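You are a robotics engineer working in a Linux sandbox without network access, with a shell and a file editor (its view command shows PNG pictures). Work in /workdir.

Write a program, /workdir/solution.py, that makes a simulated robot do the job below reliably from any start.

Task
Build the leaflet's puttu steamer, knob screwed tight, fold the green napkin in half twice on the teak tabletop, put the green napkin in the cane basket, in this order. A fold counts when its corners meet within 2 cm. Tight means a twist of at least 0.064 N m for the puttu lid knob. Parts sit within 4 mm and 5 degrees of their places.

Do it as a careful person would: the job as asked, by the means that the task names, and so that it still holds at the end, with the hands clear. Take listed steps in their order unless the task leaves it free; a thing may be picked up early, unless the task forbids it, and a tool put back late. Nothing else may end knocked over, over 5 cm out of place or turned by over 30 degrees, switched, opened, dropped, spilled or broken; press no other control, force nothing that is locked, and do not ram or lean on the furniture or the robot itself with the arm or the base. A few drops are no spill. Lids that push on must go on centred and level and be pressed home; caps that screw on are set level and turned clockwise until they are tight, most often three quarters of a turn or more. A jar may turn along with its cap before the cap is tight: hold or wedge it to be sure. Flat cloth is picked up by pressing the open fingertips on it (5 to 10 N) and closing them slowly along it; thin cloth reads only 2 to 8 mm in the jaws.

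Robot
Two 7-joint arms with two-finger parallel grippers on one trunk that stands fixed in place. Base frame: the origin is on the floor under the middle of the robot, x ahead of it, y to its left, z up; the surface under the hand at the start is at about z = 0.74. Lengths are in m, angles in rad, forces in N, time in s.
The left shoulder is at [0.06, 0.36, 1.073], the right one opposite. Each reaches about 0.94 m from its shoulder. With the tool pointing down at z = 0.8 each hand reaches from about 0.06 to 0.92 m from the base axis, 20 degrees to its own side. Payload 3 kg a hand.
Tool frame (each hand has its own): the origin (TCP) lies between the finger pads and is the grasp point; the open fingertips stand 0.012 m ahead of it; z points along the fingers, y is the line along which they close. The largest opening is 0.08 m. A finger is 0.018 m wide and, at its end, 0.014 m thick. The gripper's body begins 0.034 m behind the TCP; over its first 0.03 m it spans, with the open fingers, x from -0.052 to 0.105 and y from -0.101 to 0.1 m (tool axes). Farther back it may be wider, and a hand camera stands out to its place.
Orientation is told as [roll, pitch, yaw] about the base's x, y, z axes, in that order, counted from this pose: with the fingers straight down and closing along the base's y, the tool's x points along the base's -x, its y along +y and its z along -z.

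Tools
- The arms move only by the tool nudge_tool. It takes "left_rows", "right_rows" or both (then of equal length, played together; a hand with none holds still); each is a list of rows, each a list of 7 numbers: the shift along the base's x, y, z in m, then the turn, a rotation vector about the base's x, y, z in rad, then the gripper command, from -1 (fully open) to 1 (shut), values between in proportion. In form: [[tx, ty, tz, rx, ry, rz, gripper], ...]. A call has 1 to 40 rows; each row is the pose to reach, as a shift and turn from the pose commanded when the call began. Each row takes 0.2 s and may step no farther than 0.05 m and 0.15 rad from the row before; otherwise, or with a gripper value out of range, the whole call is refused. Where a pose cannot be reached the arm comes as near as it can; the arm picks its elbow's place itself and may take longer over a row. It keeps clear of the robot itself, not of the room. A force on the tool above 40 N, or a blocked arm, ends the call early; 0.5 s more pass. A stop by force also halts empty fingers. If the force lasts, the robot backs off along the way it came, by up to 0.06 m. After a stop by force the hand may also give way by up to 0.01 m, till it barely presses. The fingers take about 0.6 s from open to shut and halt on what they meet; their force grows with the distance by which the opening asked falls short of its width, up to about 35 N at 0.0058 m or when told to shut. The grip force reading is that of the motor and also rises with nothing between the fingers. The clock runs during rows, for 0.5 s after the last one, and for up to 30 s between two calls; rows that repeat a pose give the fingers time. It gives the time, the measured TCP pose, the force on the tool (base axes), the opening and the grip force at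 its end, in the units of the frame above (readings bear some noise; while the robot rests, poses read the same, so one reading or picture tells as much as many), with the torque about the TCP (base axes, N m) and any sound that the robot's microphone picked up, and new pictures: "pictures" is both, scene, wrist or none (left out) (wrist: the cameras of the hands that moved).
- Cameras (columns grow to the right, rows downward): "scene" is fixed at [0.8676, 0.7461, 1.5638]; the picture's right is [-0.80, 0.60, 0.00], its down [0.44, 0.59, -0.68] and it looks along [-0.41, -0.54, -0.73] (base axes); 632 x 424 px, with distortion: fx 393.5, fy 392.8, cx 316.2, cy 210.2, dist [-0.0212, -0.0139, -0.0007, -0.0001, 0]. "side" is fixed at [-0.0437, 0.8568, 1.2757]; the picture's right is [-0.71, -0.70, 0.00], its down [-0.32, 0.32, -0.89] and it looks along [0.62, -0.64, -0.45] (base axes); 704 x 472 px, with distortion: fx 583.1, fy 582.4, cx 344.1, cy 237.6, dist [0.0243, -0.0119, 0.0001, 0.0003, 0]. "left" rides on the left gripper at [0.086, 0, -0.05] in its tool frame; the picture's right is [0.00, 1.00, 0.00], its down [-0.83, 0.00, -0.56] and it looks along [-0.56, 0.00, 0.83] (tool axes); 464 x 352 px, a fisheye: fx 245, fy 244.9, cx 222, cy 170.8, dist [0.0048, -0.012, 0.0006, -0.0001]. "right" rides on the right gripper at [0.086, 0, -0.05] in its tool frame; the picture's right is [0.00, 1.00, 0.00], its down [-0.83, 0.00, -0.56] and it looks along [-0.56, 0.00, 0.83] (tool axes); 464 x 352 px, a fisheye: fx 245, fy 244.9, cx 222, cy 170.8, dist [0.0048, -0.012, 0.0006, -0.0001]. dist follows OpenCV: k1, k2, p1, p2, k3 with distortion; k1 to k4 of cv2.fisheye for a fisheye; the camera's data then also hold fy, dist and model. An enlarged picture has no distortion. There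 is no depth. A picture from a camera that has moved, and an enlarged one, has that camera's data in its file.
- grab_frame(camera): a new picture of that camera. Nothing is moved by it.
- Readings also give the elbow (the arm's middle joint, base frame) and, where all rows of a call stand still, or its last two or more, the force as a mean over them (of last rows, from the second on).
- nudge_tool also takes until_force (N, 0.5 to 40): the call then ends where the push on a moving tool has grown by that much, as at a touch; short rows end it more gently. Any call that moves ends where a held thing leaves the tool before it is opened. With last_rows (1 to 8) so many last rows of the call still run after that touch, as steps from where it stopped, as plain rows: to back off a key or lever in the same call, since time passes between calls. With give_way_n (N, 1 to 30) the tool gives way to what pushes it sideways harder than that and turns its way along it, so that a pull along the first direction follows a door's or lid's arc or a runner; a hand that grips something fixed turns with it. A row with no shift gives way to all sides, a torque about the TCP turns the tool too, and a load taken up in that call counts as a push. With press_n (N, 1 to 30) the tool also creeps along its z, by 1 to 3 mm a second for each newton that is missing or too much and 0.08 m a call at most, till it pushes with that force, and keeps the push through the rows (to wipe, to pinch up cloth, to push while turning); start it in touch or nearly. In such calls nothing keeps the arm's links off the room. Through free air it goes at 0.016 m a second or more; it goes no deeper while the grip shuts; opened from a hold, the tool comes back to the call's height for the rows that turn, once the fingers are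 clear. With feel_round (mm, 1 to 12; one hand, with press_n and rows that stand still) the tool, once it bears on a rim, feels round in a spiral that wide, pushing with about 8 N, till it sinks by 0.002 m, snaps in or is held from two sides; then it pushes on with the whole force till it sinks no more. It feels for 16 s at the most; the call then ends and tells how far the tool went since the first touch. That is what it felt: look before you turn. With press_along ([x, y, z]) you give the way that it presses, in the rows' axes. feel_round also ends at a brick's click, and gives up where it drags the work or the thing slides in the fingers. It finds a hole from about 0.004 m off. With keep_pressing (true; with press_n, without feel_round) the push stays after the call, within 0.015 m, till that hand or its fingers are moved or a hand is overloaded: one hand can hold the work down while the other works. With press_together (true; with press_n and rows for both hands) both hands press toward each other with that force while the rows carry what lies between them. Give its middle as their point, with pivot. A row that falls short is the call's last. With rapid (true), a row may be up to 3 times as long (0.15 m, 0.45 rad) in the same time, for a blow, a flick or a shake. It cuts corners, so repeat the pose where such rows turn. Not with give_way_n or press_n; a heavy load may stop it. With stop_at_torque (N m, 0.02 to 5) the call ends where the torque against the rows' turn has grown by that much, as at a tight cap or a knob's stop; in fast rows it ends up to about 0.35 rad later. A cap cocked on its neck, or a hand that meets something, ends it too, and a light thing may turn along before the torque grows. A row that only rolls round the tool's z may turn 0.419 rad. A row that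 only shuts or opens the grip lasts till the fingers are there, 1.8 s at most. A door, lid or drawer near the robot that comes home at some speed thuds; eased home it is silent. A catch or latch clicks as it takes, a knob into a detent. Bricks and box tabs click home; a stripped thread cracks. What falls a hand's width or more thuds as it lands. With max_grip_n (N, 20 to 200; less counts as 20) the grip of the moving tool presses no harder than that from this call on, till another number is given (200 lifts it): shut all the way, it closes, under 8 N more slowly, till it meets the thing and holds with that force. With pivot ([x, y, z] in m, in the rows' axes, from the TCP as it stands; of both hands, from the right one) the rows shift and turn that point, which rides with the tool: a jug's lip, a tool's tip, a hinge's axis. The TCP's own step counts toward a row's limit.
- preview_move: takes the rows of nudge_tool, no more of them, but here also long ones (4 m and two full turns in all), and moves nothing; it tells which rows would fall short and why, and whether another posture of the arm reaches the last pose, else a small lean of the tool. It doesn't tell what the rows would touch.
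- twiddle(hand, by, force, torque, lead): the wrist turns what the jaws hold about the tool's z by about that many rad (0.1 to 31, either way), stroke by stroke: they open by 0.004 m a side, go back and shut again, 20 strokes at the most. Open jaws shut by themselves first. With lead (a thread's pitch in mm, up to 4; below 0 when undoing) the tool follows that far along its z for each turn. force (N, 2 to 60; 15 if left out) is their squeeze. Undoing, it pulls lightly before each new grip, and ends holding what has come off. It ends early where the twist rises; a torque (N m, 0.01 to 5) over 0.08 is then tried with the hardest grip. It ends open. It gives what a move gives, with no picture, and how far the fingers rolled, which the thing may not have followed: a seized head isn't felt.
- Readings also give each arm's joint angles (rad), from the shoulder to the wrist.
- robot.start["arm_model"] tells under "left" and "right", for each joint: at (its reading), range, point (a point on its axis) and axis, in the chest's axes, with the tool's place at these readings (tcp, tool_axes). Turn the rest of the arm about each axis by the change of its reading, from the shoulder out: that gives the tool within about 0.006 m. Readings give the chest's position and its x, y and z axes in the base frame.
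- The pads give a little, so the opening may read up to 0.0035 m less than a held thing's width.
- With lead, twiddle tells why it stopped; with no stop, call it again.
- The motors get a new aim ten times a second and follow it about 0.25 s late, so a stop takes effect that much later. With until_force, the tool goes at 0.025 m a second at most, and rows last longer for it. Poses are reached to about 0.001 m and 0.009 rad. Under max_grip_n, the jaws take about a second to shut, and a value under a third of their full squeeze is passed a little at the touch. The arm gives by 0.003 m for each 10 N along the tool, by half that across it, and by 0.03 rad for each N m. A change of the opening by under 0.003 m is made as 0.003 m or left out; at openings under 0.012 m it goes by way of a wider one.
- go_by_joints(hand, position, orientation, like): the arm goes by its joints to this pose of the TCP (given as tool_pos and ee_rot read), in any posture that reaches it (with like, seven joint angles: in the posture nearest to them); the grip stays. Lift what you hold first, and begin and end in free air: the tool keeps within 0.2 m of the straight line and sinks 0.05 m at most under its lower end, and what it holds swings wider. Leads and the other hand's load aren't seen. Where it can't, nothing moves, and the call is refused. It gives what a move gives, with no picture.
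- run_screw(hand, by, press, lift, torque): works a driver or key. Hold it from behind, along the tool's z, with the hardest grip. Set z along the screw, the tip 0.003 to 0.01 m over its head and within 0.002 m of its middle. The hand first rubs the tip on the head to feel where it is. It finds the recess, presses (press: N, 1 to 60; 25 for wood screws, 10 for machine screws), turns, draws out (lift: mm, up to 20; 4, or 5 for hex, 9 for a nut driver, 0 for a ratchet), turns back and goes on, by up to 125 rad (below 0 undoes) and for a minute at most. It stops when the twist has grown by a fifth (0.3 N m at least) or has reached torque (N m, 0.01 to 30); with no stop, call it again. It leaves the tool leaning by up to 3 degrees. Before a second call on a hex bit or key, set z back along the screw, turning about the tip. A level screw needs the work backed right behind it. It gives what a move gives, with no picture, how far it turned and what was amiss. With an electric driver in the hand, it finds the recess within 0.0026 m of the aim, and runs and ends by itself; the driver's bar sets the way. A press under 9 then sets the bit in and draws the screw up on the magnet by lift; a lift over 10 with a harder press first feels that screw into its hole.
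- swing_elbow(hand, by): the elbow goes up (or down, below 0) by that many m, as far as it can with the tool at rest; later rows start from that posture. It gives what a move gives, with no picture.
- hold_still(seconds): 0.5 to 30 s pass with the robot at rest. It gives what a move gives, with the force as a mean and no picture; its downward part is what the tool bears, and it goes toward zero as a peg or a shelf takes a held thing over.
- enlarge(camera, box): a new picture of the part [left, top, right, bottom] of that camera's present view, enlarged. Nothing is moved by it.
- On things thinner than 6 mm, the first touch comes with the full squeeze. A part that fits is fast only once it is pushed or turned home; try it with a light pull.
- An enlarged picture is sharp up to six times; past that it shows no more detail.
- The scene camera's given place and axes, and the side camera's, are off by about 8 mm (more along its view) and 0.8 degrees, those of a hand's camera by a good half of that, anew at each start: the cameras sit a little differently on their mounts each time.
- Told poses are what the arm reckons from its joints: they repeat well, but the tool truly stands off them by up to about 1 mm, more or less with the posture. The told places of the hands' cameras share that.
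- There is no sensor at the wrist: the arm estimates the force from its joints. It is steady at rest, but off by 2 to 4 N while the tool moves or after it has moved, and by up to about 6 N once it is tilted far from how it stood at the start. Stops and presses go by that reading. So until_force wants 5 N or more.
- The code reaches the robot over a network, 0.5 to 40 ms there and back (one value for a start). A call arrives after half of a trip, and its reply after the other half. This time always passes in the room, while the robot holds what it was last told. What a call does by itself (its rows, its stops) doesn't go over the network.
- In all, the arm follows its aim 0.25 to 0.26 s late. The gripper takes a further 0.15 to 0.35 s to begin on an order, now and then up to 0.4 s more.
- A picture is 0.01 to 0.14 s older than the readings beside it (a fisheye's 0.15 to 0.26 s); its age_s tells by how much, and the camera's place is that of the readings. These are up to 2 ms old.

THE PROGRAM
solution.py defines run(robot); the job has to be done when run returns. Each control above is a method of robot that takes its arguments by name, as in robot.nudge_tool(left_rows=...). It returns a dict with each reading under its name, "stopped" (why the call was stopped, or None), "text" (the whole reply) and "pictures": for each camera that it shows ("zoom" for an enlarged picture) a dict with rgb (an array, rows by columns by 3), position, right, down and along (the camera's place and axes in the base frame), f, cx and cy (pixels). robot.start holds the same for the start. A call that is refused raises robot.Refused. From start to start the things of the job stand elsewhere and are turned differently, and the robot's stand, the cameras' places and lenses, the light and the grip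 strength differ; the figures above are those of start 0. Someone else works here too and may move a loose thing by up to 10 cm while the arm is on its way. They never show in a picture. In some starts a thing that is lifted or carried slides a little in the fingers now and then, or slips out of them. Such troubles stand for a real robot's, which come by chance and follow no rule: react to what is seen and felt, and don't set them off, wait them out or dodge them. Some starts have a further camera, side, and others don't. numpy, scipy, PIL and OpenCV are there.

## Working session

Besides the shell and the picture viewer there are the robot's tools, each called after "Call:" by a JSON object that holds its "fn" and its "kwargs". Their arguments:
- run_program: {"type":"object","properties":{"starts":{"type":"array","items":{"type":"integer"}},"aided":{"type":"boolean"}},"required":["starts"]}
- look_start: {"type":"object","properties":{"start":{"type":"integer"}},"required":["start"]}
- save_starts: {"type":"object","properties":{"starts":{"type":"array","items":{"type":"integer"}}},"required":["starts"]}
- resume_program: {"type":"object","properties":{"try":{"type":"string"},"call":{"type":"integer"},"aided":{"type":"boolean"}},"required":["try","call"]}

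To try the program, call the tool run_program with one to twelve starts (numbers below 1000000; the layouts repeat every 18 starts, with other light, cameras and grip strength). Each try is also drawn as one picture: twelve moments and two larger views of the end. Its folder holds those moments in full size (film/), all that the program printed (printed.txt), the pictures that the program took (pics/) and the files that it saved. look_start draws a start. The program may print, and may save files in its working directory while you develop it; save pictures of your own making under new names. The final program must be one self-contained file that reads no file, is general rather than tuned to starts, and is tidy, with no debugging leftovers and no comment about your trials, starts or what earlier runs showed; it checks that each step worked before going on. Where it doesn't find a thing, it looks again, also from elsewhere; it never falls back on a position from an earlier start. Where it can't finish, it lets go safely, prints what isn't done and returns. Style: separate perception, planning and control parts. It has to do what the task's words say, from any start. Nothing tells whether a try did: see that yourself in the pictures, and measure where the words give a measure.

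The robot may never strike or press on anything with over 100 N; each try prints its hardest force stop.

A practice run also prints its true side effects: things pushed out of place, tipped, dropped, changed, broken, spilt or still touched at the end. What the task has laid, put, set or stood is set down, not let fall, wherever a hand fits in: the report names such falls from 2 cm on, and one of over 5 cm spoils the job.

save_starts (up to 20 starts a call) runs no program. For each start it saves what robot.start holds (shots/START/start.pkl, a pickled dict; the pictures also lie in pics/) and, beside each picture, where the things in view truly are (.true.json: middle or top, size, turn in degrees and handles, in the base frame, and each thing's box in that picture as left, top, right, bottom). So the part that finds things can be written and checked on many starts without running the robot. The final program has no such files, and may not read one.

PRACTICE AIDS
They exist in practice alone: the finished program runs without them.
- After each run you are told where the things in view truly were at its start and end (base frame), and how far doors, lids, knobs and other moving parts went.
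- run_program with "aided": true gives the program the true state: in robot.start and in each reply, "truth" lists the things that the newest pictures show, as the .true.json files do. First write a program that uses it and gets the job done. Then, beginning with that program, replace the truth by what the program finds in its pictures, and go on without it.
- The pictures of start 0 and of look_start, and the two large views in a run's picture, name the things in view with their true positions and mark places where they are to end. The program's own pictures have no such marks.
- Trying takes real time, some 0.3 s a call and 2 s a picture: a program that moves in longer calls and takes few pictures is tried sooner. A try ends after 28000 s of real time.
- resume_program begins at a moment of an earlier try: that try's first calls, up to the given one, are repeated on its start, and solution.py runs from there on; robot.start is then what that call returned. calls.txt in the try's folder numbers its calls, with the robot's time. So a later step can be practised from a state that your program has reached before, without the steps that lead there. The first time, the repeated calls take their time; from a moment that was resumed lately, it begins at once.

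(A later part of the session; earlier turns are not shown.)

```bash
cd /workdir; cat src/46_lays.py
```

```text
# ---------------------------------------------------------------------------
# Planning: hanging the napkin up and laying it down
# ---------------------------------------------------------------------------

PINCH_OPENING = 0.05
TOUCH_HEIGHT = 0.013
NARROWEST_SPAN, WIDEST_SPAN = 0.122, 0.42


@dataclass(frozen=True, eq=False)
class Hang:
    """A way to hang the napkin from both ends of a line, or from one point where the span is 0.

    The edge is the level pose of the line's middle, with x toward the side that is to lead when the cloth is laid.
    Length, width and offset (along y) are those of the hanging cloth, which is taut somewhere between the span and
    the span plus the slack. Pinned, the trailing finger holds the layers in place while the leading one closes.
    Hands that are near each other lean apart by the splay.
    """
    edge: Pose
    span: float
    length: float
    width: float
    slack: float = 0.0
    offset: float = 0.0
    opening: float = PINCH_OPENING
    pinned: bool = False
    splay: float = 0.2

    def reversed(self):
        """The same hang with the other face leading."""
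        return replace(self, edge=self.edge @ frame(np.zeros(3), np.pi), offset=-self.offset)

    @property
    def points(self):
        return self.edge @ np.outer((0.5, -0.5), (0, self.span, 0))

    @property
    def is_hem(self):
        return self.span > 0.2 and self.slack < 0.05

    def apart(self, other):
        return min(norm(self.points - other.points[::way]).max() for way in (1, -1))

    @property
    def footprint(self):
        x, y = np.meshgrid(np.linspace(-self.length, 0.02, 9), np.linspace(-0.5, 0.5, 9))
        return np.c_[x.ravel(), y.ravel() * self.width + self.offset, np.zeros(x.size)]


def hang_between(first, second, length, width, **details):
    """The hang whose leading side lies to the right of the way from the second point to the first."""
    edge = frame(at_height((first + second) / 2, TABLE), heading(first - second) - np.pi / 2)
    return Hang(edge, norm(level(first - second)), length, width, **details)


def fingertips(tool, opening):
    return tool @ np.array(list(itertools.product((-0.009, 0.012), (-opening / 2 - 0.016, opening / 2 + 0.016), (FINGERTIP,))))


def pinching(room, hang, side):
    """The tool pose, camera outward, at one end (side 1 or -1) of the hang's line."""
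    splay = np.interp(hang.span, (0.0, NARROWEST_SPAN, 0.15, 0.21), (0.0, hang.splay, hang.splay, 0.0))
    tool = hang.edge @ Pose(vec(0, side * hang.span / 2, TOUCH_HEIGHT + 0.0075 * splay), pointing_down(-side * np.pi / 2, (0, -side * splay)))
    return tool.raised(room.floor(fingertips(tool, hang.opening)).max() - TABLE)


@dataclass(frozen=True, eq=False)
class Lay:
    """The frame where the held edge ends, and how far behind it the cloth hangs at first.

    A ploughing lay lets the lower hem hang down beyond the table's front edge and draws it over that edge,
    which opens corners that are turned under.
    """
    end: Pose
    run: float
    merit: float = 0.0
    plough: bool = False

    def edges(self, length):
        """The frames that the held edge passes as the cloth is drawn out and down."""
        if self.plough:
            stops = [(-self.run, length + 0.04), (-self.run, length - 0.05), (0.15 - self.run, length - 0.08), (-0.13, 0.14)]
        else:
            stops = [(0.035 - self.run, length + 0.03), (0.14 - self.run, length - 0.04)]
        return [self.end @ frame(vec(x, 0, z - TOUCH_HEIGHT), 0) for x, z in [*stops, (0, 0.035), (0, TOUCH_HEIGHT + 0.004)]]


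@dataclass(frozen=True, eq=False)
class Carry:
    """A hang with its hands {hand: side}, its lay, and the turn from the one to the other."""
    space: Space
    hang: Hang
    sides: dict
    lay: Lay = None
    sweep: float = 0.0

    def hands(self, edges, span):
        """The paths of the hands that hold the edge in these frames."""
        hangs = [replace(self.hang, edge=edge, span=span) for edge in edges]
        return {hand: [self.space.relaxed(hand, pinching(self.space.room, hang, side)) for hang in hangs] for hand, side in self.sides.items()}

    @property
    def picks(self):
        return {hand: pinching(self.space.room, self.hang, side) for hand, side in self.sides.items()}

    @property
    def hoist(self):
        """The paths from the pinches to where the cloth hangs ready to be laid."""
        hang, top = self.hang, self.lay.edges(self.hang.length)[0].p
        edge = hang.edge @ frame(vec(-hang.pinned * hang.opening / 2, 0, 0), 0)
        clear = at_height(edge.p, top[2] - 0.02)
        count = int(max(abs(self.sweep) / 0.3, norm(top - clear) / 0.15)) + 1
        edges = [edge.raised(0.03), Pose((edge.p + 2 * clear) / 3, edge.R)]
        edges += [frame(clear + share * (top - clear), heading(edge.R[:, 0]) + share * self.sweep) for share in np.linspace(0, 1, count + 1)]
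        return self.hands(edges, hang.span)

    def descent(self, span):
        return self.hands(self.lay.edges(self.hang.length), span)

    def widest_span(self):
        """The span up to which the hands can be parted and still lay the cloth."""
        spans = self.hang.span + self.hang.slack * np.linspace(1, 0, 5)
        return next((span for span in spans if self.space.path_ease(self.descent(span), 0.03) > 0), self.hang.span)


def table_lays(room, hang, drag, on_teak):
    """The lays after which the cloth lies free on the table."""
    lane = (room.basket.p[1] + room.board.p[1]) / 2
    x, y, angles = (grid.ravel() for grid in np.meshgrid(room.front + np.arange(0.1, 0.36, 0.015), lane + np.arange(-0.15, 0.35, 0.02),
                                                         np.arange(48) * np.pi / 24))
    turns = turn(np.outer(angles, UP))
    ends = np.c_[x, y, np.full(len(x), TABLE)] + turns[:, :, 0] * hang.length / 2
    rim = hang.footprint[np.pad(np.zeros((7, 7), bool), 1, constant_values=True).ravel()]
    covered = ends[:, None] + rim @ turns.transpose(0, 2, 1)
    free = room.is_open_table(covered, 0.008).all(axis=1) & ~room.in_basket(covered, 0.008).any(axis=1)
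    for pose in room.parts.values():
        free &= norm((covered - pose.p)[..., :2]).min(axis=1) > 0.09
    if on_teak:
        free &= ~room.on_board(covered, 0.012).any(axis=1)
    ends, turns, covered = ends[free], turns[free], covered[free]
    swept = covered - turns[:, None, :, 0] * (drag + 0.03)
    merits = -3 * room.on_board(covered, 0.02).mean(axis=1) - 3 * room.in_basket(swept, 0.01).mean(axis=1)
    merits -= 0.3 * room.in_basket(covered, 0.03).any(axis=1) + 0.3 * ~room.is_open_table(covered, 0.025).all(axis=1)
    merits -= 3 * (~room.is_open_table(swept) & (swept[..., 0] > room.front)).mean(axis=1)
    return [Lay(Pose(end, R), hang.length + drag + 0.07, merit) for end, R, merit in zip(ends, turns, merits)]


def ploughing(room, hang, lays, gain):
    """Those of the lays that lead away from the table's front edge, begun beyond that edge."""
    ploughs = []
    for lay in lays:
        ahead = lay.end.R[0, 0]
        run = ((lay.end @ hang.footprint[8::9])[:, 0].max() - 0.02 * ahead - room.front + 0.025) / max(ahead, 0.01)
        if ahead > 0.95 and run < hang.length + 0.16:
            ploughs.append(replace(lay, run=run, merit=lay.merit + gain, plough=True))
    return ploughs


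def thinned(lays, count):
    """So many of the lays, spread over all headings, the better ones first."""
    groups = {}
    for lay in sorted(lays, key=lambda lay: -lay.merit - 0.3 * np.sin(9973 * lay.end.p.sum())):
        groups.setdefault((round(heading(lay.end.R[:, 0]), 2), lay.plough), []).append(lay)
    return [lay for row in itertools.zip_longest(*groups.values()) for lay in row if lay][:count]


def pick_eases(space, hangs, sides):
    """For each hang, how easily the hands {hand: side} can pinch it; the fingertips of a hand have to bear on one surface."""
    room, eases, joints = space.room, [], {}
    for hand, side in sides.items():
        picks = [pinching(room, hang, side) for hang in hangs]
        tips = np.array([fingertips(pick, hang.opening) for pick, hang in zip(picks, hangs)])
        even = (np.ptp(room.floor(tips), axis=1) == 0) & room.is_open_table(tips.mean(axis=1), 0.012)
        ease, joints[hand] = (space.ease if len(sides) == 2 else space.lone_ease)(hand, picks, hangs[0].opening)
        eases.append(np.where(even, ease, -1))
    if len(sides) == 2:
        eases += [space.mutual_ease(joints), np.array([10 * (sides["left"] * hang.edge.R[1, 1] + 0.3) for hang in hangs])]
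    return np.min(eases, axis=0)


def hand_choices(hang):
    if hang.span:
        return [{"left": side, "right": -side} for side in (1, -1)]
    return [{hand: side} for hand in HANDS for side in (1, -1)]


def best_pick_eases(space, hangs):
    return np.max([pick_eases(space, hangs, sides) for sides in hand_choices(hangs[0])], axis=0)


def plan_carry(space, hang, lays, sequel=None):
    """The best way to carry the hang to one of the lays, or None; sequel rates lays by what is to follow them."""
    choices = [(sides, ease) for sides in hand_choices(hang) if (ease := pick_eases(space, [hang], sides)[0]) > 0]
    lays = thinned(lays(), 260) if choices else []
    if not lays:
        return None
    merits = np.array([lay.merit for lay in lays]) + (sequel(lays) if sequel else 0)
    tops, ends = zip(*(lay.edges(hang.length)[::len(lay.edges(hang.length)) - 1] for lay in lays))
    laid_span, ranked = hang.span + hang.slack / 2, []
    for sides, pick_ease in choices:
        carry, eases = Carry(space, hang, sides), []
        for edges in (ends, tops):
            rated = {hand: space.ease(hand, path, 0.03) for hand, path in carry.hands(edges, laid_span).items()}
            joints = {hand: rows for hand, (_, rows) in rated.items()}
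            eases += [ease for ease, _ in rated.values()] + ([space.mutual_ease(joints)] if hang.span else [])
        ease = np.min(eases, axis=0)
        hand, pick = next(iter(carry.picks.items()))
        arm = space.arms[hand]
        rough = arm.yaw(joints[hand]) - arm.yaw(arm.solve([pick])[0])
        for i in np.flatnonzero((ease > 0) & np.isfinite(merits)):
            sweep = rough[i] + wrap(heading(ends[i].R[:, 0]) - heading(hang.edge.R[:, 0]) - rough[i])
            ranked.append((merits[i] + 0.7 * ease[i] + pick_ease - 0.1 * abs(sweep), replace(carry, lay=lays[i], sweep=sweep)))
    for _, carry in sorted(ranked, key=lambda entry: -entry[0])[:25]:
        hoist, descent = carry.hoist, carry.descent(hang.span)
        if space.path_ease({hand: hoist[hand] + descent[hand] for hand in carry.sides}, 0.0) > 0:
            return carry
    return None


def first_feasible(space, hangs, lays, sequel=None):
    for hang in hangs:
        carry = plan_carry(space, hang, functools.partial(lays, hang), sequel and functools.partial(sequel, hang))
        if carry:
            return carry
    return None


# ---------------------------------------------------------------------------
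# Planning: spreading the napkin
# ---------------------------------------------------------------------------

HEM_INSET, OVERHANG = 0.013, 0.05
HEM_HANG_LENGTH = NAPKIN_SIDE - 0.025


def outline_hangs(napkin):
    """Hangs from pairs of points near the outline, the most promising first.

    The best pair lies on one hem, far apart and clear of the corners, which keep a crease where they are pinched.
    """
    step = 8
    hem = napkin.hem
    near_hem = ndimage.uniform_filter1d(ndimage.maximum_filter1d(hem * 1.0, 11, mode="wrap"), 21, mode="wrap")[::step]
    points = (napkin.outline + HEM_INSET * np.cross(UP, napkin.tangents))[::step]
    corners = np.array([tip.p for tip in napkin.tips if tip.may_be_corner] + [UP])
    to_corner = norm(points[:, None] - corners).min(axis=1)
    worth = 0.4 * near_hem - 30 * (OVERHANG - 0.008 - to_corner).clip(0)
    cloth = napkin.plan.grid[napkin.mask][::97]
    found = []
    for i, j in itertools.permutations(range(len(points)), 2):
        span, steps = norm(points[j] - points[i]), (j - i) * step % len(hem)
        if not NARROWEST_SPAN < span < WIDEST_SPAN - 0.05:
            continue
        behind = np.mean(np.cross(points[j] - points[i], cloth - points[i])[:, 2] > 0)
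        straight = steps * OUTLINE_STEP < 1.15 * span
        along_hem = straight * np.take(hem, i * step + np.arange(steps), mode="wrap").mean()
        if behind > 0.3:
            width = min(span + 0.18, NAPKIN_SIDE) if along_hem > 0.5 else NAPKIN_SIDE
            overhangs = np.minimum(to_corner[[j, i]], 0.12)
            slack = 0.04 if along_hem > 0.5 else WIDEST_SPAN - span
            found.append((worth[i] + worth[j] + along_hem + 3 * min(span, 0.26) + 0.6 * behind,
                          hang_between(points[j], points[i], HEM_HANG_LENGTH, width, slack=slack, offset=(overhangs[0] - overhangs[1]) / 2)))
    return [hang for _, hang in sorted(found, key=lambda entry: -entry[0])]


def tip_hangs(napkin):
    """Hangs from one point that sticks out, the farthest first."""
    tips = sorted(napkin.tips, key=lambda tip: -norm(tip.p - napkin.middle))
    return [Hang(frame(at_height(tip.p + 0.03 * tip.inward, TABLE), heading(-tip.inward) + angle), 0.0, 0.42, 0.22)
            for angle in (0, np.pi / 2) for tip in tips]


def hem_hangs(sheet):
    """Hangs from the hems of a spread napkin; those come first that leave its faulty corners trailing."""
    faults = sheet.faults * 1.0
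    found = []
    for k in range(4):
        outward, along = (SQUARE[k] + SQUARE[k - 1]) / 2, (SQUARE[k] - SQUARE[k - 1]) / 2
        for first, second in itertools.product(OVERHANG + vec(0, 0.02, 0.04), repeat=2):
            ends = HALF * outward + np.outer((HALF - first, second - HALF), along)
            ends -= np.outer(HEM_INSET + sheet.shortfall(ends), outward)
            hang = hang_between(*sheet.place(ends), HEM_HANG_LENGTH, NAPKIN_SIDE, offset=(first - second) / 2)
            turning = abs(heading(hang.edge.R[:, 0]) + np.pi / 2)
            found.append((faults[k - 2] + faults[k - 3] - 0.1 * turning - 6 * (first + second), hang))
    return [hang for _, hang in sorted(found, key=lambda entry: -entry[0])]


def takeable(space, hangs, shunned, count):
    """So many of the hangs, unlike each other and the shunned ones, as the hands can pinch."""
    chosen = []
    for start in range(0, min(len(hangs), 900), 150):
        batch = hangs[start:start + 150]
        for hang, ease in zip(batch, best_pick_eases(space, batch)):
            if ease > 0.15 and all(hang.apart(known) > 0.035 for known in chosen) and all(hang.apart(known) > 0.06 for known in shunned):
                chosen.append(hang)
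                if len(chosen) == count:
                    return chosen
    return chosen


def plan_relaying(space, hangs):
    """The first of the hangs that can be laid out, with its trailing hem and a midline where they can be taken next."""
    room = space.room

    def lays(hang):
        plain = table_lays(room, hang, 0.03, False)
        return plain + ploughing(room, hang, plain, 1.0 * hang.is_hem)

    def sequel(hang, options):
        def ease(behind, angle, span):
            lines = [replace(hang, edge=lay.end @ frame(vec(-behind, hang.offset, 0), angle), span=span) for lay in options]
            return best_pick_eases(space, lines).clip(0, 0.4) / 0.4

        trailing_hem = ease(hang.length - 0.025, np.pi, 0.24)
        if not hang.is_hem:
            return 2 * trailing_hem
        return 2 * trailing_hem + 2.5 * np.maximum(*(ease(hang.length / 2, angle, NAPKIN_SIDE - 0.045) for angle in (0, np.pi / 2)))

    return first_feasible(space, hangs + [hang.reversed() for hang in hangs], lays, sequel)


def plan_spreading(space, napkin, shunned):
    return plan_relaying(space, takeable(space, outline_hangs(napkin), shunned, 8) + takeable(space, tip_hangs(napkin), shunned, 6))


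def plan_smoothing(space, sheet, shunned):
    return plan_relaying(space, takeable(space, hem_hangs(sheet), shunned, 8))


# ---------------------------------------------------------------------------
# Planning: folding the napkin and stowing it
# ---------------------------------------------------------------------------

CREASE_INSET, FOLD_DRAG = 0.018, 0.04
LOOP, LOOP_OPENING = 0.036, 0.045
SWEEP, SWEEP_OPENING = 0.04, 0.04
CORNER_INSET = [0.02]


def along(edge, ahead, height=0.0):
    return edge @ frame(vec(ahead, 0, height), 0)


def edge_hang(edge, span, splay):
    """The hang from loops of all layers at an edge, given as a level pose with x outward."""
    return Hang(along(edge, LOOP_OPENING / 2 - LOOP), span, HALF - 0.025, HALF, opening=LOOP_OPENING, pinned=True, splay=splay)


@dataclass(frozen=True, eq=False)
class Turnover(Carry):
    """A fold made by carrying the held edge over onto the opposite one; the lay's end is where the pinches come down.

    First the napkin is drawn back by the lay's run, which brings a far edge within reach.
    """

    @property
    def start(self):
        return along(self.hang.edge, self.lay.run - self.hang.opening / 2)

    @property
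    def hoist(self):
        return self.hands([along(self.start, -self.lay.run, 0.02), along(self.start, 0, 0.025), along(self.start, -0.016, 0.055)], self.hang.span)

    def descent(self, span):
        radius = norm(self.lay.end.p - self.start.p) / 2
        angles = np.linspace(0, np.pi, 11)[2:-1]
        shares = 1 - 0.1 * np.sin(angles)
        arc = [self.start.blend(self.lay.end, (1 - share * np.cos(angle)) / 2).raised(radius * share * np.sin(angle)) for angle, share in zip(angles, shares)]
        return self.hands([*arc, along(self.lay.end, 0.003, 0.02), self.lay.end.raised(0.005)], span)

    @property
    def sweep_end(self):
        """The hang of the hands once they have opened and brushed the loops out."""
        return replace(self.hang, edge=along(self.lay.end, -SWEEP - SWEEP_OPENING / 2), opening=SWEEP_OPENING)

    @property
    def fold(self):
        return self.start.blend(self.lay.end, 0.5)


def turnovers(space, taken, target, span, splay, drag):
    """The turnovers from one edge to the other, for both ways of giving out the hands; x points from the target to the edge taken."""
    hang, lay = edge_hang(taken, span, splay), Lay(along(target, LOOP + drag), drag)
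    return [Turnover(space, hang, sides, lay) for sides in hand_choices(hang)]


def turnover_eases(space, options):
    """For each turnover, all of which give out the hands alike, the ease of its pinches and of its end."""
    room, sides = space.room, options[0].sides
    ease = pick_eases(space, [option.hang for option in options], sides)
    lying = np.array([option.fold @ option.hang.footprint for option in options])
    ease[(room.on_board(lying, 0.005) | room.in_basket(lying, 0.005) | ~room.is_open_table(lying)).any(axis=1)] = -1
    open_ones = np.flatnonzero(ease > 0)
    if len(open_ones):
        ease[open_ones] = np.minimum(ease[open_ones], pick_eases(space, [options[i].sweep_end for i in open_ones], sides))
    return ease


def plan_first_fold(space, sheet):
    """The fold hung from a midline, laid on the teak where the second fold can be made."""
    def sequel(_, lays):
        best = np.full(len(lays), -np.inf)
        for way, drag in itertools.product((1, -1), (0.0, 0.08)):
            middles = [lay.end @ frame(vec(0.02 - HALF / 2, 0, 0), way * np.pi / 2) for lay in lays]
            for options in zip(*(turnovers(space, along(middle, HALF), along(middle, -HALF), 0.14, 0.1, drag) for middle in middles)):
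                ease = turnover_eases(space, options)
                best = np.maximum(best, np.where(ease > 0, 3 * ease.clip(None, 0.6) - 5 * drag, -np.inf))
        return best

    lines = [sheet.place(np.outer((HALF, -HALF), axis) * way) for axis in np.eye(2) for way in (1, -1)]
    hangs = [hang_between(*line, HALF + FINGERTIP - PINCH_OPENING / 2, NAPKIN_SIDE) for line in lines]
    hangs = [replace(hang, span=hang.span - 2 * CREASE_INSET) for hang in hangs]
    return first_feasible(space, hangs, lambda hang: table_lays(space.room, hang, FOLD_DRAG, True), sequel)


def plan_second_fold(space, napkin, fold, shunned):
    """The turnover of a napkin whose first fold faces the x of that frame; it brings the loose corners exactly together."""
    ends = napkin.corners_round(fold)[[[3, 0], [2, 1]]]
    ranked = []
    for (taken, target), splay, drag in itertools.product((ends, ends[::-1]), (0.0, 0.1, 0.2), (0.0, 0.04, 0.08, 0.12)):
        span = norm(taken[1] - taken[0]) - CORNER_INSET[0] - 0.012
        edges = []
        for loose, joined in (taken, target):
            across = unit(joined - loose)
            outward = np.cross(across, UP) * np.sign(np.cross(across, UP) @ (taken[0] - target[0]))
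            edges.append(frame(loose + across * (CORNER_INSET[0] + span / 2), heading(outward)))
        for option in turnovers(space, *edges, span, splay, drag):
            ease = turnover_eases(space, [option])[0]
            if ease > 0:
                tried = sum(option.hang.apart(hang) < 0.06 for hang in shunned)
                ranked.append((3 * min(ease, 0.4) - 5 * splay - 5 * drag - tried, option))
    for _, option in sorted(ranked, key=lambda entry: -entry[0]):
        hoist, descent = option.hoist, option.descent(option.hang.span)
        if space.path_ease({hand: hoist[hand] + descent[hand] for hand in HANDS}, 0.0) > 0:
            return option
    return None


def plan_stowing(space, napkin, fold):
    """The carry that takes the folded napkin by its last fold, which faces the x of that frame, into the basket."""
    first, second = napkin.corners_round(fold)[:2]
    edge = frame((first + second) / 2, heading(second - first) - np.pi / 2)
    hangs = [edge_hang(edge, max(norm(second - first) - 2 * CREASE_INSET, NARROWEST_SPAN), splay) for splay in (0.1, 0.2)]
    lays = [Lay(space.room.basket @ frame(np.zeros(3), quarter * np.pi / 2 + skew) @ frame(vec(reach, side, 0), 0), HALF + 0.035,
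                -2 * abs(skew) - 10 * abs(side) + 10 * reach)
            for quarter in range(4) for skew in (-0.2, -0.1, 0, 0.1, 0.2) for side in (-0.01, 0, 0.01) for reach in (0.05, 0.058)]
    return first_feasible(space, hangs, lambda _: lays)
```

```bash
cd /workdir; cat src/60_rig.py; cat src/30_napkin.py
```

```text
# ---------------------------------------------------------------------------
# Control: the robot's calls
# ---------------------------------------------------------------------------

ROW_TIME = 0.2
MAX_ROWS = 40
ARM_STIFFNESS, WRIST_GIVE = 6000, 0.045


class Rig:
    """The robot with its latest readings, moved by absolute poses."""

    def __init__(self, robot):
        self.robot = robot
        self.readings = dict(robot.start)
        chest = Pose(np.array(self.readings["chest position"]), np.array(self.readings["chest axes"]).T)
        self.arms = {hand: ArmModel(robot.start["arm_model"][hand], chest) for hand in HANDS}
        self.opening = {hand: FULL_OPENING if self.width(hand) > 0.02 else 0.0 for hand in HANDS}

    def call(self, control, **arguments):
        try:
            reply = getattr(self.robot, control)(**arguments)
        except self.robot.Refused as refusal:
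            raise StepFailed(f"{control} was refused: {refusal}") from refusal
        self.readings.update(reply)
        return reply

    def pose(self, hand):
        axes = Rotation.from_euler("xyz", self.readings[hand + "_ee_rot"]).as_matrix() @ FINGERS_DOWN
        return Pose(np.array(self.readings[hand + "_tool_pos"]), axes)

    def joints(self, hand):
        return np.array(self.readings[hand + "_joint angles"])

    def width(self, hand):
        return self.readings[hand + "_grip_width"]

    def force(self, hand):
        return np.array(self.readings[hand + "_wrist_force"])

    def torque(self, hand):
        return np.array(self.readings[hand + "_wrist_torque"])

    def wait(self, seconds):
        self.call("hold_still", seconds=seconds)

    def play(self, steps, go_on=False, **options):
        """Play {hand: [(pose, opening), ...]} and give the last reply; with go_on, a loss of what is held does not end it."""
        total, done = len(next(iter(steps.values()))), 0
        while True:
            rows = {}
            for hand, row_goals in steps.items():
                start = self.pose(hand)
                rows[hand] = np.array([np.r_[pose.p - start.p, turn_vector(pose.R @ start.R.T), 1 - 2 * opening / FULL_OPENING]
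                                       for pose, opening in row_goals[done:done + MAX_ROWS]])
                if done and norm(rows[hand][0, :3]) > 0.045:
                    return self.play({hand: [(self.pose(hand).blend(goals[done][0], 0.5), goals[done][1]), *goals[done:]]
                                      for hand, goals in steps.items()}, go_on, **options)
            turned = np.max([norm(r[:, 3:6]) for r in rows.values()], axis=0)
            count = int(np.argmax(turned > 2.8)) or len(turned)
            reply = self.call("nudge_tool", **{hand + "_rows": r[:count].tolist() for hand, r in rows.items()}, **options)
            lost = go_on and re.search(r"row (\d+).*left the tool", reply["stopped"] or "")
            done += int(lost[1]) if lost else count
            for hand, row_goals in steps.items():
                self.opening[hand] = row_goals[done - 1][1]
            if lost:
                reply["stopped"] = None
            if done == total or reply["stopped"] or "out of reach" in reply["text"]:
                return reply

    def follow(self, paths, speed=0.2, spin=0.6, rest=0, **options):
        """Take the hands through their waypoints {hand: [pose, ...]} together."""
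        steps = {hand: [] for hand in paths}
        legs = {hand: list(itertools.pairwise([self.pose(hand), *path])) for hand, path in paths.items()}
        for leg in zip(*legs.values()):
            seconds = max(max(norm(b.p - a.p) / speed, norm(turn_vector(b.R @ a.R.T)) / spin) for a, b in leg)
            count = max(1, int(np.ceil(seconds / ROW_TIME - 0.1)))
            for hand, (a, b) in zip(paths, leg):
                steps[hand] += [(a.blend(b, (i + 1) / count), self.opening[hand]) for i in range(count)]
        return self.play({hand: rows + rows[-1:] * rest for hand, rows in steps.items()}, **options)

    def glide(self, paths, within=0.003, **options):
        """As follow, but the hands have to arrive; a small miss is corrected."""
        for _ in range(3):
            reply = self.follow(paths, **options)
            paths = {hand: path[-1:] for hand, path in paths.items()}
            miss = max(max(norm(self.pose(hand).p - goal.p), 0.06 * norm(turn_vector(self.pose(hand).R @ goal.R.T)))
                       for hand, (goal,) in paths.items())
            if reply["stopped"] or miss < within or "out of reach" in reply["text"]:
                break
        if reply["stopped"] or miss > 0.006:
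            raise StepFailed(f"a hand did not get to its place ({reply['stopped'] or 'out of reach'})")

    def move(self, hand, *path, **options):
        return self.glide({hand: path}, **options)

    def swing(self, hand, pose):
        """Go to a pose in free air, by the joints where the arm has to change its posture."""
        joints, margin = (x[0] for x in self.arms[hand].solve([pose]))
        if margin < 0:
            raise StepFailed(f"the {hand} hand cannot reach {np.round(pose.p, 2)}")
        angles = Rotation.from_matrix(pose.R @ FINGERS_DOWN).as_euler("xyz")
        self.call("go_by_joints", hand=hand, position=pose.p.tolist(), orientation=angles.tolist(), like=joints.tolist())

    def bear_down(self, hands, force):
        """Press the fingertips, which stand just over a surface, on it step by step until both of a hand bear alike."""
        unloaded = {hand: (self.force(hand), self.torque(hand)) for hand in hands}
        for step in range(10):
            goals, settled = {}, True
            for hand, (idle_force, idle_torque) in unloaded.items():
                across = level(self.pose(hand).R[:, 0])
                missing, tipping = force - (self.force(hand) - idle_force)[2], (self.torque(hand) - idle_torque) @ across
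                depth = 0.002 if missing > force - 1.5 and step < 2 else np.clip(missing / ARM_STIFFNESS, -0.001, 0.0012)
                goals[hand] = [(self.pose(hand).nudged(np.r_[-UP * depth, across * tipping * WRIST_GIVE]), self.opening[hand])]
                settled &= abs(missing) < 0.25 * force and abs(tipping) < 0.06
            if settled:
                return
            self.play(goals, go_on=True)

    def jaws(self, hands, *openings, **options):
        """Take the fingers of the hands through the openings."""
        return self.play({hand: [(self.pose(hand), opening) for opening in openings] for hand in hands}, go_on=True, **options)


# ---------------------------------------------------------------------------
# Perception: the napkin
# ---------------------------------------------------------------------------

NAPKIN_SIDE = 0.36
HALF = NAPKIN_SIDE / 2
PLAID_STRIPE, PLAID_PERIOD = 0.011, 0.05
OUTLINE_STEP = 0.002
CORNER_TOLERANCE = 0.017
SQUARE = np.array([(1, -1), (1, 1), (-1, 1), (-1, -1)])


@dataclass(frozen=True, eq=False)
class Tip:
    """A point of the outline that sticks out, the two edges that leave it, and how much it looks like a corner."""
    index: int
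    p: np.ndarray
    edges: np.ndarray
    likeness: float

    @property
    def may_be_corner(self):
        return self.likeness > 0.5 or self.edges[0] @ self.edges[1] > 0

    @property
    def inward(self):
        return unit(self.edges.sum(axis=0))


def is_green(plan):
    return plan.morph(plan.seen & (plan.yellowness > 0.35) & (plan.warmth < 0.3), cv2.MORPH_OPEN, 0.003)


def napkin_patch(plan):
    body = largest_patch(plan.morph(is_green(plan), cv2.MORPH_CLOSE, 0.021))
    if body.sum() * plan.step ** 2 < 0.004:
        raise StepFailed("the napkin is not in sight")
    return body


def rough_napkin(view):
    """Points round the napkin, wherever on the table the view shows it; none where it does not."""
    plan = whole_table(view)
    try:
        return plan.outline(napkin_patch(plan))[::10]
    except StepFailed:
        return np.empty((0, 3))


def evenly_spaced(loop, spacing):
    loop = ndimage.gaussian_filter1d(loop, 1.0, axis=0, mode="wrap")
    loop = np.r_[loop, loop[:1]]
    along = np.r_[0, np.cumsum(norm(np.diff(loop, axis=0)))]
    return np.stack([np.interp(np.arange(0, along[-1], spacing), along, values) for values in loop.T], axis=1)


class Napkin:
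    """The napkin as it lies; its outline runs anticlockwise."""

    def __init__(self, plan, front):
        self.plan = plan
        body = napkin_patch(plan)
        cloth = plan.seen & (plan.warmth < LEAST_WARMTH) & plan.morph(body, cv2.MORPH_DILATE, 0.025) & (body | (plan.grid[..., 0] > front + 0.004))
        self.mask = largest_patch(plan.morph(cloth, cv2.MORPH_OPEN, 0.003) | body)
        self.share = self.mask.sum() * plan.step ** 2 / NAPKIN_SIDE ** 2
        self.whole = not (plan.morph(self.mask, cv2.MORPH_DILATE, 0.007) & ~np.pad(plan.seen[1:-1, 1:-1], 1)).any()
        self.stripes = np.clip(1.25 - 1.5 * plan.yellowness / np.percentile(plan.yellowness[body], 65), 0, 1) * self.mask
        self.outline = evenly_spaced(plan.outline(self.mask), OUTLINE_STEP)
        self.middle = plan.grid[self.mask].mean(axis=0)
        self.tangents = unit(np.roll(self.outline, -6, axis=0) - np.roll(self.outline, 6, axis=0))

    def run(self, index, steps):
        return np.take(self.outline, index + np.asarray(steps), axis=0, mode="wrap")

    def tips(self):
        ahead, behind = np.roll(self.outline, -12, axis=0) - self.outline, np.roll(self.outline, 12, axis=0) - self.outline
        sharpness = np.where(np.cross(ahead, behind)[:, 2] > 0, (unit(ahead) * unit(behind)).sum(axis=1), -1)
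        peaks = (sharpness > -0.85) & (sharpness == ndimage.maximum_filter1d(sharpness, 17, mode="wrap"))
        return [self.tip_at(i) for i in np.flatnonzero(peaks)]

    def tip_at(self, index):
        runs = [self.run(index, way * np.arange(3, 24)) for way in (1, -1)]
        edges = np.array([unit(run[-8:].mean(axis=0) - run[:8].mean(axis=0)) for run in runs])
        first, second = (run.mean(axis=0) for run in runs)
        meeting = first + edges[0] * np.linalg.lstsq(edges.T, second - first, rcond=None)[0][0]
        point = meeting if norm(meeting - self.outline[index]) < 0.006 else self.outline[index]
        return Tip(index, point, edges, self.corner_likeness(point, edges))

    def corner_likeness(self, point, edges):
        """How well the plaid at a tip matches that of a corner which lies flat (1 at best)."""
        u, v = np.meshgrid(*[np.arange(0.003, 0.056, 0.002)] * 2)
        patch = point + u[..., None] * edges[0] + v[..., None] * edges[1]
        stripes, inside = self.plan.at(self.stripes, patch), self.plan.at(self.mask, patch)
        best = 0.0
        for first, second in itertools.product(np.arange(0.021, 0.039, 0.002), repeat=2):
            pattern = np.maximum(np.abs(u - first) < PLAID_STRIPE / 2, np.abs(v - second) < PLAID_STRIPE / 2)
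            best = max(best, np.corrcoef(pattern.ravel(), stripes.ravel() + 1e-9 * u.ravel())[0, 1])
        return best * inside.mean() * np.clip(2 - 2 * abs(edges[0] @ edges[1]) / 0.8, 0, 1)

    def hem(self):
        """For each point of the outline, whether a stripe keeps beside it as it does along a hem."""
        depths = np.arange(0.006, 0.056, 0.002)
        across = self.plan.at(self.stripes, self.outline[:, None] + depths[:, None] * np.cross(UP, self.tangents)[:, None])
        across = ndimage.median_filter(across, size=(17, 1), mode="wrap")
        likeness = np.array([across[:, np.abs(depths - margin) < 0.0035].mean(axis=1) - 2 * across[:, np.abs(depths - margin) > 0.009].mean(axis=1)
                             for margin in (0.022, 0.025, 0.032, 0.035)])
        steady = ndimage.grey_opening(likeness, size=(1, 23), mode="wrap").max(axis=0) > 0.3
        return ndimage.grey_closing(steady, size=13, mode="wrap")

    def is_folded(self, times):
        """Whether the outline is the rectangle that so many folds leave."""
        sides = bounding_rectangle(self.outline)[1]
        expected = vec(NAPKIN_SIDE if times < 2 else HALF, NAPKIN_SIDE if times < 1 else HALF)
        return bool(self.share * NAPKIN_SIDE ** 2 > 0.88 * sides.prod() and (sides > 0.87 * expected).all() and (sides < expected + 0.02).all())

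    def corners_round(self, facing):
        """The corners of a folded napkin, anticlockwise; the first two end the side that faces the x of that frame."""
        middle = bounding_rectangle(self.outline)[0]
        middle = frame(middle.p, heading(facing.R[:, 0]) + wrap(4 * (heading(middle.R[:, 0]) - heading(facing.R[:, 0]))) / 4)
        corners = []
        for signs in SQUARE:
            local = (middle.inverse() @ self.outline)[:, :2] * signs
            depths = local.max(axis=0) - local
            beside = [(depths[:, 1 - axis] > 0.008) & (depths[:, 1 - axis] < 0.045) & (depths[:, axis] < 0.06) for axis in (0, 1)]
            corners.append([*(signs * [np.percentile(local[near, axis], 75) if near.any() else local[:, axis].max() for axis, near in enumerate(beside)]), 0])
        return middle @ np.array(corners)


class Sheet:
    """A napkin that lies about flat, measured by its plaid.

    Cloth coordinates run along the stripes from their middle crossing. `shortfall` tells, for points all round
    the hem, how much cloth is missing there because it is turned over or under.
    """

    def __init__(self, napkin):
        plan, wave = napkin.plan, 2 * np.pi / PLAID_PERIOD
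        points, weights = plan.grid[napkin.mask][::11], napkin.stripes[napkin.mask][::11]
        angles = np.radians(np.arange(180))
        strength = np.abs((weights - weights.mean()) @ np.exp(1j * wave * points[:, :2] @ [np.cos(angles), np.sin(angles)]))
        self.frame = frame(napkin.middle, angles[np.argmax(strength[:90] + strength[90:])])
        self.steps = np.arange(-0.23, 0.23, 0.002)
        local = np.dstack([*np.meshgrid(self.steps, self.steps, indexing="ij"), np.zeros((len(self.steps),) * 2)])
        stripes = plan.at((napkin.stripes - 0.3).clip(0) * plan.morph(napkin.mask, cv2.MORPH_ERODE, 0.013), self.frame @ local)
        self.warp = np.zeros_like(local)
        for axis, along in enumerate(((1, 9), (9, 1))):
            phases = ndimage.gaussian_filter(ndimage.grey_opening(stripes, along) * np.exp(-1j * wave * local[..., axis]), 8, truncate=8)
            self.warp[..., axis] = (np.angle(phases.sum()) + np.angle(phases / phases.sum())) / wave
        outline = self.frame.inverse() @ napkin.outline
        outline = (outline + self.warp_at(outline))[:, :2]
        middles = []
        for axis in (0, 1):
            reaches = vec(*(np.percentile(way * outline[way * outline[:, axis] > np.abs(outline[:, 1 - axis]), axis], 80) for way in (1, -1)))
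            middles.append(min((-0.005, 0.005), key=lambda shift: np.sqrt(np.abs(reaches - (HALF + shift, HALF - shift))).sum()))
        self.centre = np.array(middles)
        self.seen = cKDTree(outline - self.centre)

    def warp_at(self, local):
        cells = np.clip(np.round((local[..., :2] - self.steps[0]) / 0.002).astype(int), 0, len(self.steps) - 1)
        return self.warp[cells[..., 0], cells[..., 1]]

    def place(self, coordinates):
        """Where the cloth with these coordinates, counted from the napkin's middle, lies or would lie if it were flat."""
        local = np.insert(self.centre + coordinates, 2, 0.0, axis=-1)
        return self.frame @ (local - self.warp_at(local - self.warp_at(local)))

    def shortfall(self, coordinates):
        return self.seen.query(coordinates)[0]

    @property
    def faults(self):
        """For each corner, whether it is turned over or under."""
        return self.shortfall(SQUARE * HALF) > CORNER_TOLERANCE
```

```bash
cd /workdir; cat src/00_geometry.py src/10_camera.py src/62_pilot.py
```

```text
"""Build the puttu steamer, fold the green napkin twice and lay it in the cane basket.

The file has three parts: perception (pictures to places), planning (places to
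hand poses) and control (hand poses to robot calls, each step checked).
"""
import contextlib
import functools
import itertools
import re
from dataclasses import dataclass, field, replace

import cv2
import numpy as np
from scipy import ndimage, signal
from scipy.spatial import cKDTree
from scipy.spatial.transform import Rotation

HANDS = ("left", "right")
UP = np.array([0.0, 0.0, 1.0])
FINGERS_DOWN = np.diag([-1.0, 1.0, -1.0])
FULL_OPENING = 0.08
FINGERTIP = 0.012


class StepFailed(Exception):
    """A step could not be carried out or did not pass its check."""


def other(hand):
    return "right" if hand == "left" else "left"


def vec(*values):
    return np.array(values, dtype=float)


def norm(v):
    return np.linalg.norm(v, axis=-1)


def unit(v):
    v = np.asarray(v, dtype=float)
    return v / np.maximum(norm(v), 1e-12)[..., None]


def level(v):
    """The horizontal part of a vector."""
    return vec(v[0], v[1], 0.0)


def at_height(p, z):
    return vec(p[0], p[1], z)


def heading(v):
    return float(np.arctan2(v[1], v[0]))


def toward(angle):
    return vec(np.cos(angle), np.sin(angle), 0.0)


def wrap(angle):
    return (angle + np.pi) % (2 * np.pi) - np.pi


def angle_between(a, b):
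    return float(np.arccos(np.clip(unit(a) @ unit(b), -1.0, 1.0)))


def frame(origin, angle):
    """The level pose whose x axis has the given heading."""
    return Pose(origin, turn(UP * angle))


def turn(rotation_vector):
    return Rotation.from_rotvec(rotation_vector).as_matrix()


def turn_vector(matrix):
    return Rotation.from_matrix(matrix).as_rotvec()


def turn_onto(a, b):
    """The smallest rotation that takes direction a to direction b."""
    axis = np.cross(a, b)
    if norm(axis) < 1e-9:
        axis = np.cross(a, vec(0.6, 0.48, 0.64))
    return turn(unit(axis) * angle_between(a, b))


def pointing_down(yaw=0.0, lean=(0.0, 0.0)):
    """Tool axes with the fingers down, turned by yaw; the fingertips swing toward lean (rad)."""
    return turn(vec(lean[1], -lean[0], 0.0)) @ turn(UP * yaw) @ FINGERS_DOWN


@dataclass(frozen=True)
class Pose:
    p: np.ndarray
    R: np.ndarray

    def __matmul__(self, local):
        if isinstance(local, Pose):
            return Pose(self.p + self.R @ local.p, self.R @ local.R)
        return self.p + np.asarray(local) @ self.R.T

    def inverse(self):
        return Pose(-self.R.T @ self.p, self.R.T)

    def shifted(self, shift):
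        return Pose(self.p + shift, self.R)

    def raised(self, height):
        return self.shifted(UP * height)

    def nudged(self, change):
        """Shifted by change[:3] and turned about its own origin by change[3:]."""
        return Pose(self.p + change[:3], turn(change[3:]) @ self.R)

    def blend(self, goal, share):
        return self.nudged(share * np.r_[goal.p - self.p, turn_vector(goal.R @ self.R.T)])

    @property
    def axis(self):
        return self.R[:, 2]


# ---------------------------------------------------------------------------
# Perception: cameras
# ---------------------------------------------------------------------------

BRIGHTNESS, WARMTH, YELLOWNESS = range(3)
TEAK = vec(0.0, 0.76, -0.02)
LEAST_WARMTH = 0.45
CAMERA_MOUNT = vec(0.086, 0.0, -0.05)
CAMERA_SLANT = np.radians(34.2)


@dataclass
class Mount:
    """What is known of a hand camera: its shift and turn off the told place, in its own axes, and its colour cast."""
    error: np.ndarray = field(default_factory=lambda: np.zeros(6))
    cast: np.ndarray = field(default_factory=lambda: np.zeros(3))


class View:
    """One picture with its camera; `tool` is the pose of the hand that carries the camera."""

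    def __init__(self, picture, tool, opening, mount):
        self.rgb = picture["rgb"]
        self.size = np.array(self.rgb.shape[1::-1])
        self.focal = vec(picture["f"], picture.get("fy", picture["f"]))
        self.centre = vec(picture["cx"], picture["cy"])
        self.fisheye = picture["dist"] if picture.get("model") == "fisheye" else None
        axes = np.array([picture["right"], picture["down"], picture["along"]]).T
        self.told = Pose(tool @ CAMERA_MOUNT, Rotation.from_matrix(axes).as_matrix())
        self.tool, self.opening, self.mount = tool, opening, mount

    def camera(self, error=None):
        error = self.mount.error if error is None else error
        return self.told @ Pose(error[:3], turn(error[3:]))

    def project(self, points, error=None):
        camera = self.camera(error)
        local = (np.asarray(points) - camera.p) @ camera.R
        flat = local[..., :2] / np.maximum(local[..., 2:], 1e-3)
        if self.fisheye is not None:
            radius = norm(flat)[..., None] + 1e-12
            angle = np.arctan(radius)
            flat = flat / radius * angle * np.polyval([*self.fisheye[::-1], 1.0], angle ** 2)
        return self.centre + self.focal * flat

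    def pixels_per_metre(self, points):
        return self.focal[0] / norm(points - self.told.p)

    def raw_colours(self):
        red, green, blue = cv2.split(np.log(cv2.GaussianBlur(self.rgb.astype(np.float32), (0, 0), 0.8) + 4))
        return cv2.merge([green, red - blue, 2 * green - red - blue])

    @property
    def colours(self):
        """Brightness, warmth and yellowness of each pixel, on a logarithmic scale."""
        return self.raw_colours - self.mount.cast.astype(np.float32)

    def hidden(self):
        """A mask of the border and of what the gripper hides."""
        mask = np.pad(np.zeros(self.size[::-1] - 4, np.uint8), 2, constant_values=255)
        hiding = [*hand_boxes(self.opening)[:4] + [[-0.0015], [0.0015]], [(-0.03, -0.102, -0.07), (0.028, 0.102, -0.034)]]
        for box in hiding:
            corners = self.tool @ np.array(list(itertools.product(*np.transpose(box))))
            cv2.fillConvexPoly(mask, cv2.convexHull(self.project(corners).clip(-9999, 9999).astype(np.int32)), 255)
        return mask | cv2.morphologyEx((self.rgb.max(axis=2) == 0).astype(np.uint8), cv2.MORPH_OPEN, np.ones((9, 9), np.uint8))

    def sees(self, pixels):
        return sample(self.hidden, pixels) == 0


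def sample(image, pixels):
    """The image's values at the pixels, interpolated."""
    flat = np.asarray(pixels, dtype=np.float32).reshape(-1, 2).clip(-9999, 9999)
    padded = np.pad(flat, ((0, 1024 - len(flat) % 1024), (0, 0))).reshape(-1, 1024, 2)
    values = cv2.remap(image, padded, None, cv2.INTER_LINEAR, borderMode=cv2.BORDER_REPLICATE)
    return values.reshape(-1, *image.shape[2:])[:len(flat)].reshape(*pixels.shape[:-1], *image.shape[2:])


class Plan:
    """A picture laid on a level plane and seen from above; rows run along x, columns along y."""

    def __init__(self, view, low, high, height, step=0.001):
        self.low, self.step, self.height = np.array(low[:2]), step, height
        x, y = np.meshgrid(np.arange(low[0], high[0], step), np.arange(low[1], high[1], step), indexing="ij")
        self.grid = np.dstack([x, y, np.full_like(x, height)])
        pixels = view.project(self.grid)
        self.seen = view.sees(pixels)
        self.brightness, self.warmth, self.yellowness = cv2.split(sample(view.colours, pixels))

    def points(self, cells):
        """The places of cells given as (column, row)."""
        cells = np.reshape(cells, (-1, 2))
        return np.c_[self.low + cells[:, ::-1] * self.step, np.full(len(cells), self.height)]

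    def cells(self, points):
        return ((points[..., :2] - self.low) / self.step)[..., ::-1]

    def at(self, image, points):
        return ndimage.map_coordinates(image, np.moveaxis(self.cells(points)[..., ::-1], -1, 0), order=0)

    def morph(self, mask, operation, diameter):
        disc = cv2.getStructuringElement(cv2.MORPH_ELLIPSE, (int(diameter / self.step) | 1,) * 2)
        return cv2.morphologyEx(mask.astype(np.uint8), operation, disc) > 0

    def outline(self, mask):
        return self.points(max(cv2.findContours(mask.astype(np.uint8), cv2.RETR_EXTERNAL, cv2.CHAIN_APPROX_NONE)[0], key=len))


def largest_patch(mask):
    labels, _ = ndimage.label(mask)
    return ndimage.binary_fill_holes(labels == 1 + np.argmax(np.bincount(labels.ravel(), minlength=2)[1:]))


def bounding_rectangle(points):
    """The pose (x along the longer side, away from the robot) and the sides of the least rectangle round level points."""
    middle, sides, degrees = cv2.minAreaRect((1000 * points[:, :2]).astype(np.float32))
    yaw = np.radians(degrees + 90 * (sides[0] < sides[1]))
    return Pose(at_height(np.array(middle) / 1000, points[0, 2]), turn(UP * wrap(2 * yaw) / 2)), np.sort(sides)[::-1] / 1000


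# ---------------------------------------------------------------------------
# Control: moving about the room and looking
# ---------------------------------------------------------------------------

class Pilot:
    """Takes the hands from place to place and keeps the picture of the room."""

    def __init__(self, robot):
        self.rig, self.room, self.mount = Rig(robot), Room(), Mount()

    def space(self, without=()):
        return Space(self.rig.arms, self.room, without)

    def travel(self, hand, goal):
        """Go to the goal, straight if it is near and the way is free, else over everything and down on it from above."""
        rig, space = self.rig, self.space()
        if space.is_short_way(hand, rig.pose(hand), goal, rig.joints(hand)):
            rig.move(hand, goal, spin=0.7)
            return
        up, over = space.route(hand, rig.pose(hand), goal, rig.opening[hand])
        if norm(up.p - rig.pose(hand).p) > 0.005:
            rig.follow({hand: [up]})
        try:
            rig.swing(hand, over)
        except StepFailed:
            rig.swing(hand, space.parked(hand))
            rig.swing(hand, over)
        if norm(goal.p - rig.pose(hand).p) > 0.004:
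            rig.move(hand, goal)

    def park(self, hand):
        place = self.space().parked(hand)
        if norm(self.rig.pose(hand).p - place.p) > 0.05:
            self.travel(hand, place)

    def lens(self):
        return self.rig.call("grab_frame", camera=LOOKER)["pictures"][LOOKER]

    def picture(self, points=None, margin=0.0):
        """A picture from the looking hand, enlarged round the points if any are given."""
        rig = self.rig
        tool, opening = rig.pose(LOOKER), rig.width(LOOKER)
        if points is None:
            return View(rig.call("grab_frame", camera=LOOKER)["pictures"][LOOKER], tool, opening, self.mount)
        pixels = vec(self.lens["cx"], self.lens["cy"]) + self.lens["f"] * sight_angles(tool, points)
        border = self.lens["f"] * margin / norm(points.mean(axis=0) - tool @ CAMERA_MOUNT)
        box = np.array([pixels.min(axis=0) - border, pixels.max(axis=0) + border]).clip(0, self.lens["rgb"].shape[1::-1])
        return View(rig.call("enlarge", camera=LOOKER, box=box.astype(int).ravel().tolist())["pictures"]["zoom"], tool, opening, self.mount)

    def look(self, points, margin, distances, elevations, yaws=ALL_ROUND):
        self.park(other(LOOKER))
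        self.travel(LOOKER, plan_look(self.space(), self.rig.joints(LOOKER), points, distances, elevations, yaws))
        self.rig.wait(0.5)
        return self.picture(points, margin)

    def look_round(self, points, margin, distances, elevations, count):
        """Pictures of the points from so many sides, as far apart as can be reached, so that the camera's errors cancel."""
        views = [self.look(points, margin, distances, elevations)]
        for apart in (2.9, 2.3, 1.5, 1.5, 1.0)[2 * (count > 2):]:
            taken = np.array([heading(points.mean(axis=0) - view.told.p) for view in views])
            if len(views) < count:
                with contextlib.suppress(StepFailed):
                    views.append(self.look(points, margin, distances, elevations, ALL_ROUND[np.abs(wrap(ALL_ROUND[:, None] - taken)).min(axis=1) > apart]))
        return views

    def overviews(self):
        """Pictures of the whole table from high up."""
        self.park(other(LOOKER))
        for side in (0.2, 0.35, 0.05):
            self.travel(LOOKER, viewpoint(vec(0.56, side, TABLE), 0.58, np.pi, 1.5, 0.1))
            self.rig.wait(0.5)
            yield self.picture()

    def overlook(self):
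        """Find the table and its furniture in one picture, and give that picture."""
        for view in self.overviews():
            try:
                self.mount.cast = colour_cast(view)
                vars(self.room).update(vars(find_room(view)))
                return view
            except StepFailed as trouble:
                print(f"Looking over the table: {trouble}.")
        raise StepFailed("the table with the board and the basket cannot be made out")

    def survey(self):
        """Find everything, and with the board as a gauge the true place of the hand's camera."""
        room, overview = self.room, self.overlook()
        views = self.look_round(room.board @ (BOARD.corners * (1.15, 1.5, 1)), 0.02, (0.42, 0.38, 0.46), (1.2, 1.35, 1.05), 3)
        board = fit({BOARD: room.board}, [overview, *views], (0.012, 0.008, 0.005, 0.003, 0.002, 0.0015), mount=self.mount)[BOARD]
        vars(room).update(vars(find_room(overview)), board=board, napkin=rough_napkin(overview))
        for part in (POT, LID, NOZZLE, CUP, SIEVE, KNOB):
            pose = find_part(part, views, room)
            if pose is not None:
                room.parts[part] = pose
        room.parts = fit({BOARD: board, **room.parts}, [overview, *views], FINE, mount=self.mount)
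        room.board = room.parts.pop(BOARD)
        for part in PARTS:
            if part not in room.parts:
                room.parts[part] = self.search(part)

    def search(self, part):
        """Look for a part ever farther from where it was last seen."""
        room = self.room
        first = room.parts[part].p if part in room.parts else room.board.p
        middles = [first, *sorted((vec(room.front + 0.24, y, TABLE) for y in np.arange(-0.2, room.ends[1] - 0.1, 0.25)), key=lambda p: norm(p - first))]
        for middle, size in zip(middles, [0.15] + [0.24] * len(middles)):
            pose = find_part(part, self.look_round(middle + ring(size, 0, 8), 0.02, (0.38, 0.43, 0.33), (1.2, 1.35, 1.05), 2), room)
            if pose is not None:
                return pose
        raise StepFailed(f"the {part.name} is nowhere to be seen")

    def inspect(self, part, pose):
        """The part's pose as seen from close by, or None if it is not there."""
        middle = np.array([pose @ (UP * part.height / 2)])
        margin = 0.03 + (0.09 if part.handle else max(part.radius, part.height / 2))
        distances = 0.16 + part.height / 2 + vec(0, 0.03, 0.07, 0.12)
        views = self.look_round(middle, margin, distances, (1.15, 1.0, 1.3), 2)
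        pose = find_part(part, views, self.room)
        if part is not KNOB or pose is None:
            return pose
        if right_way_up(pose, views) is None:
            yaws = heading(pose.axis) + np.add.outer((0, np.pi), (0, -0.25, 0.25, -0.45, 0.45)).ravel()
            views.append(self.look(middle, margin, distances, (0.65, 0.8), yaws))
            pose = refine(part, pose, views)[0]
        return right_way_up(pose, views) or pose

    def locate(self, part):
        """Find the part, wherever it is now, and note its pose."""
        for attempt in range(3):
            if attempt or part not in self.room.parts:
                self.room.parts[part] = self.search(part)
            pose = self.inspect(part, self.room.parts[part])
            if pose is not None:
                self.room.parts[part] = pose
                return pose
        raise StepFailed(f"the {part.name} cannot be made out")
```

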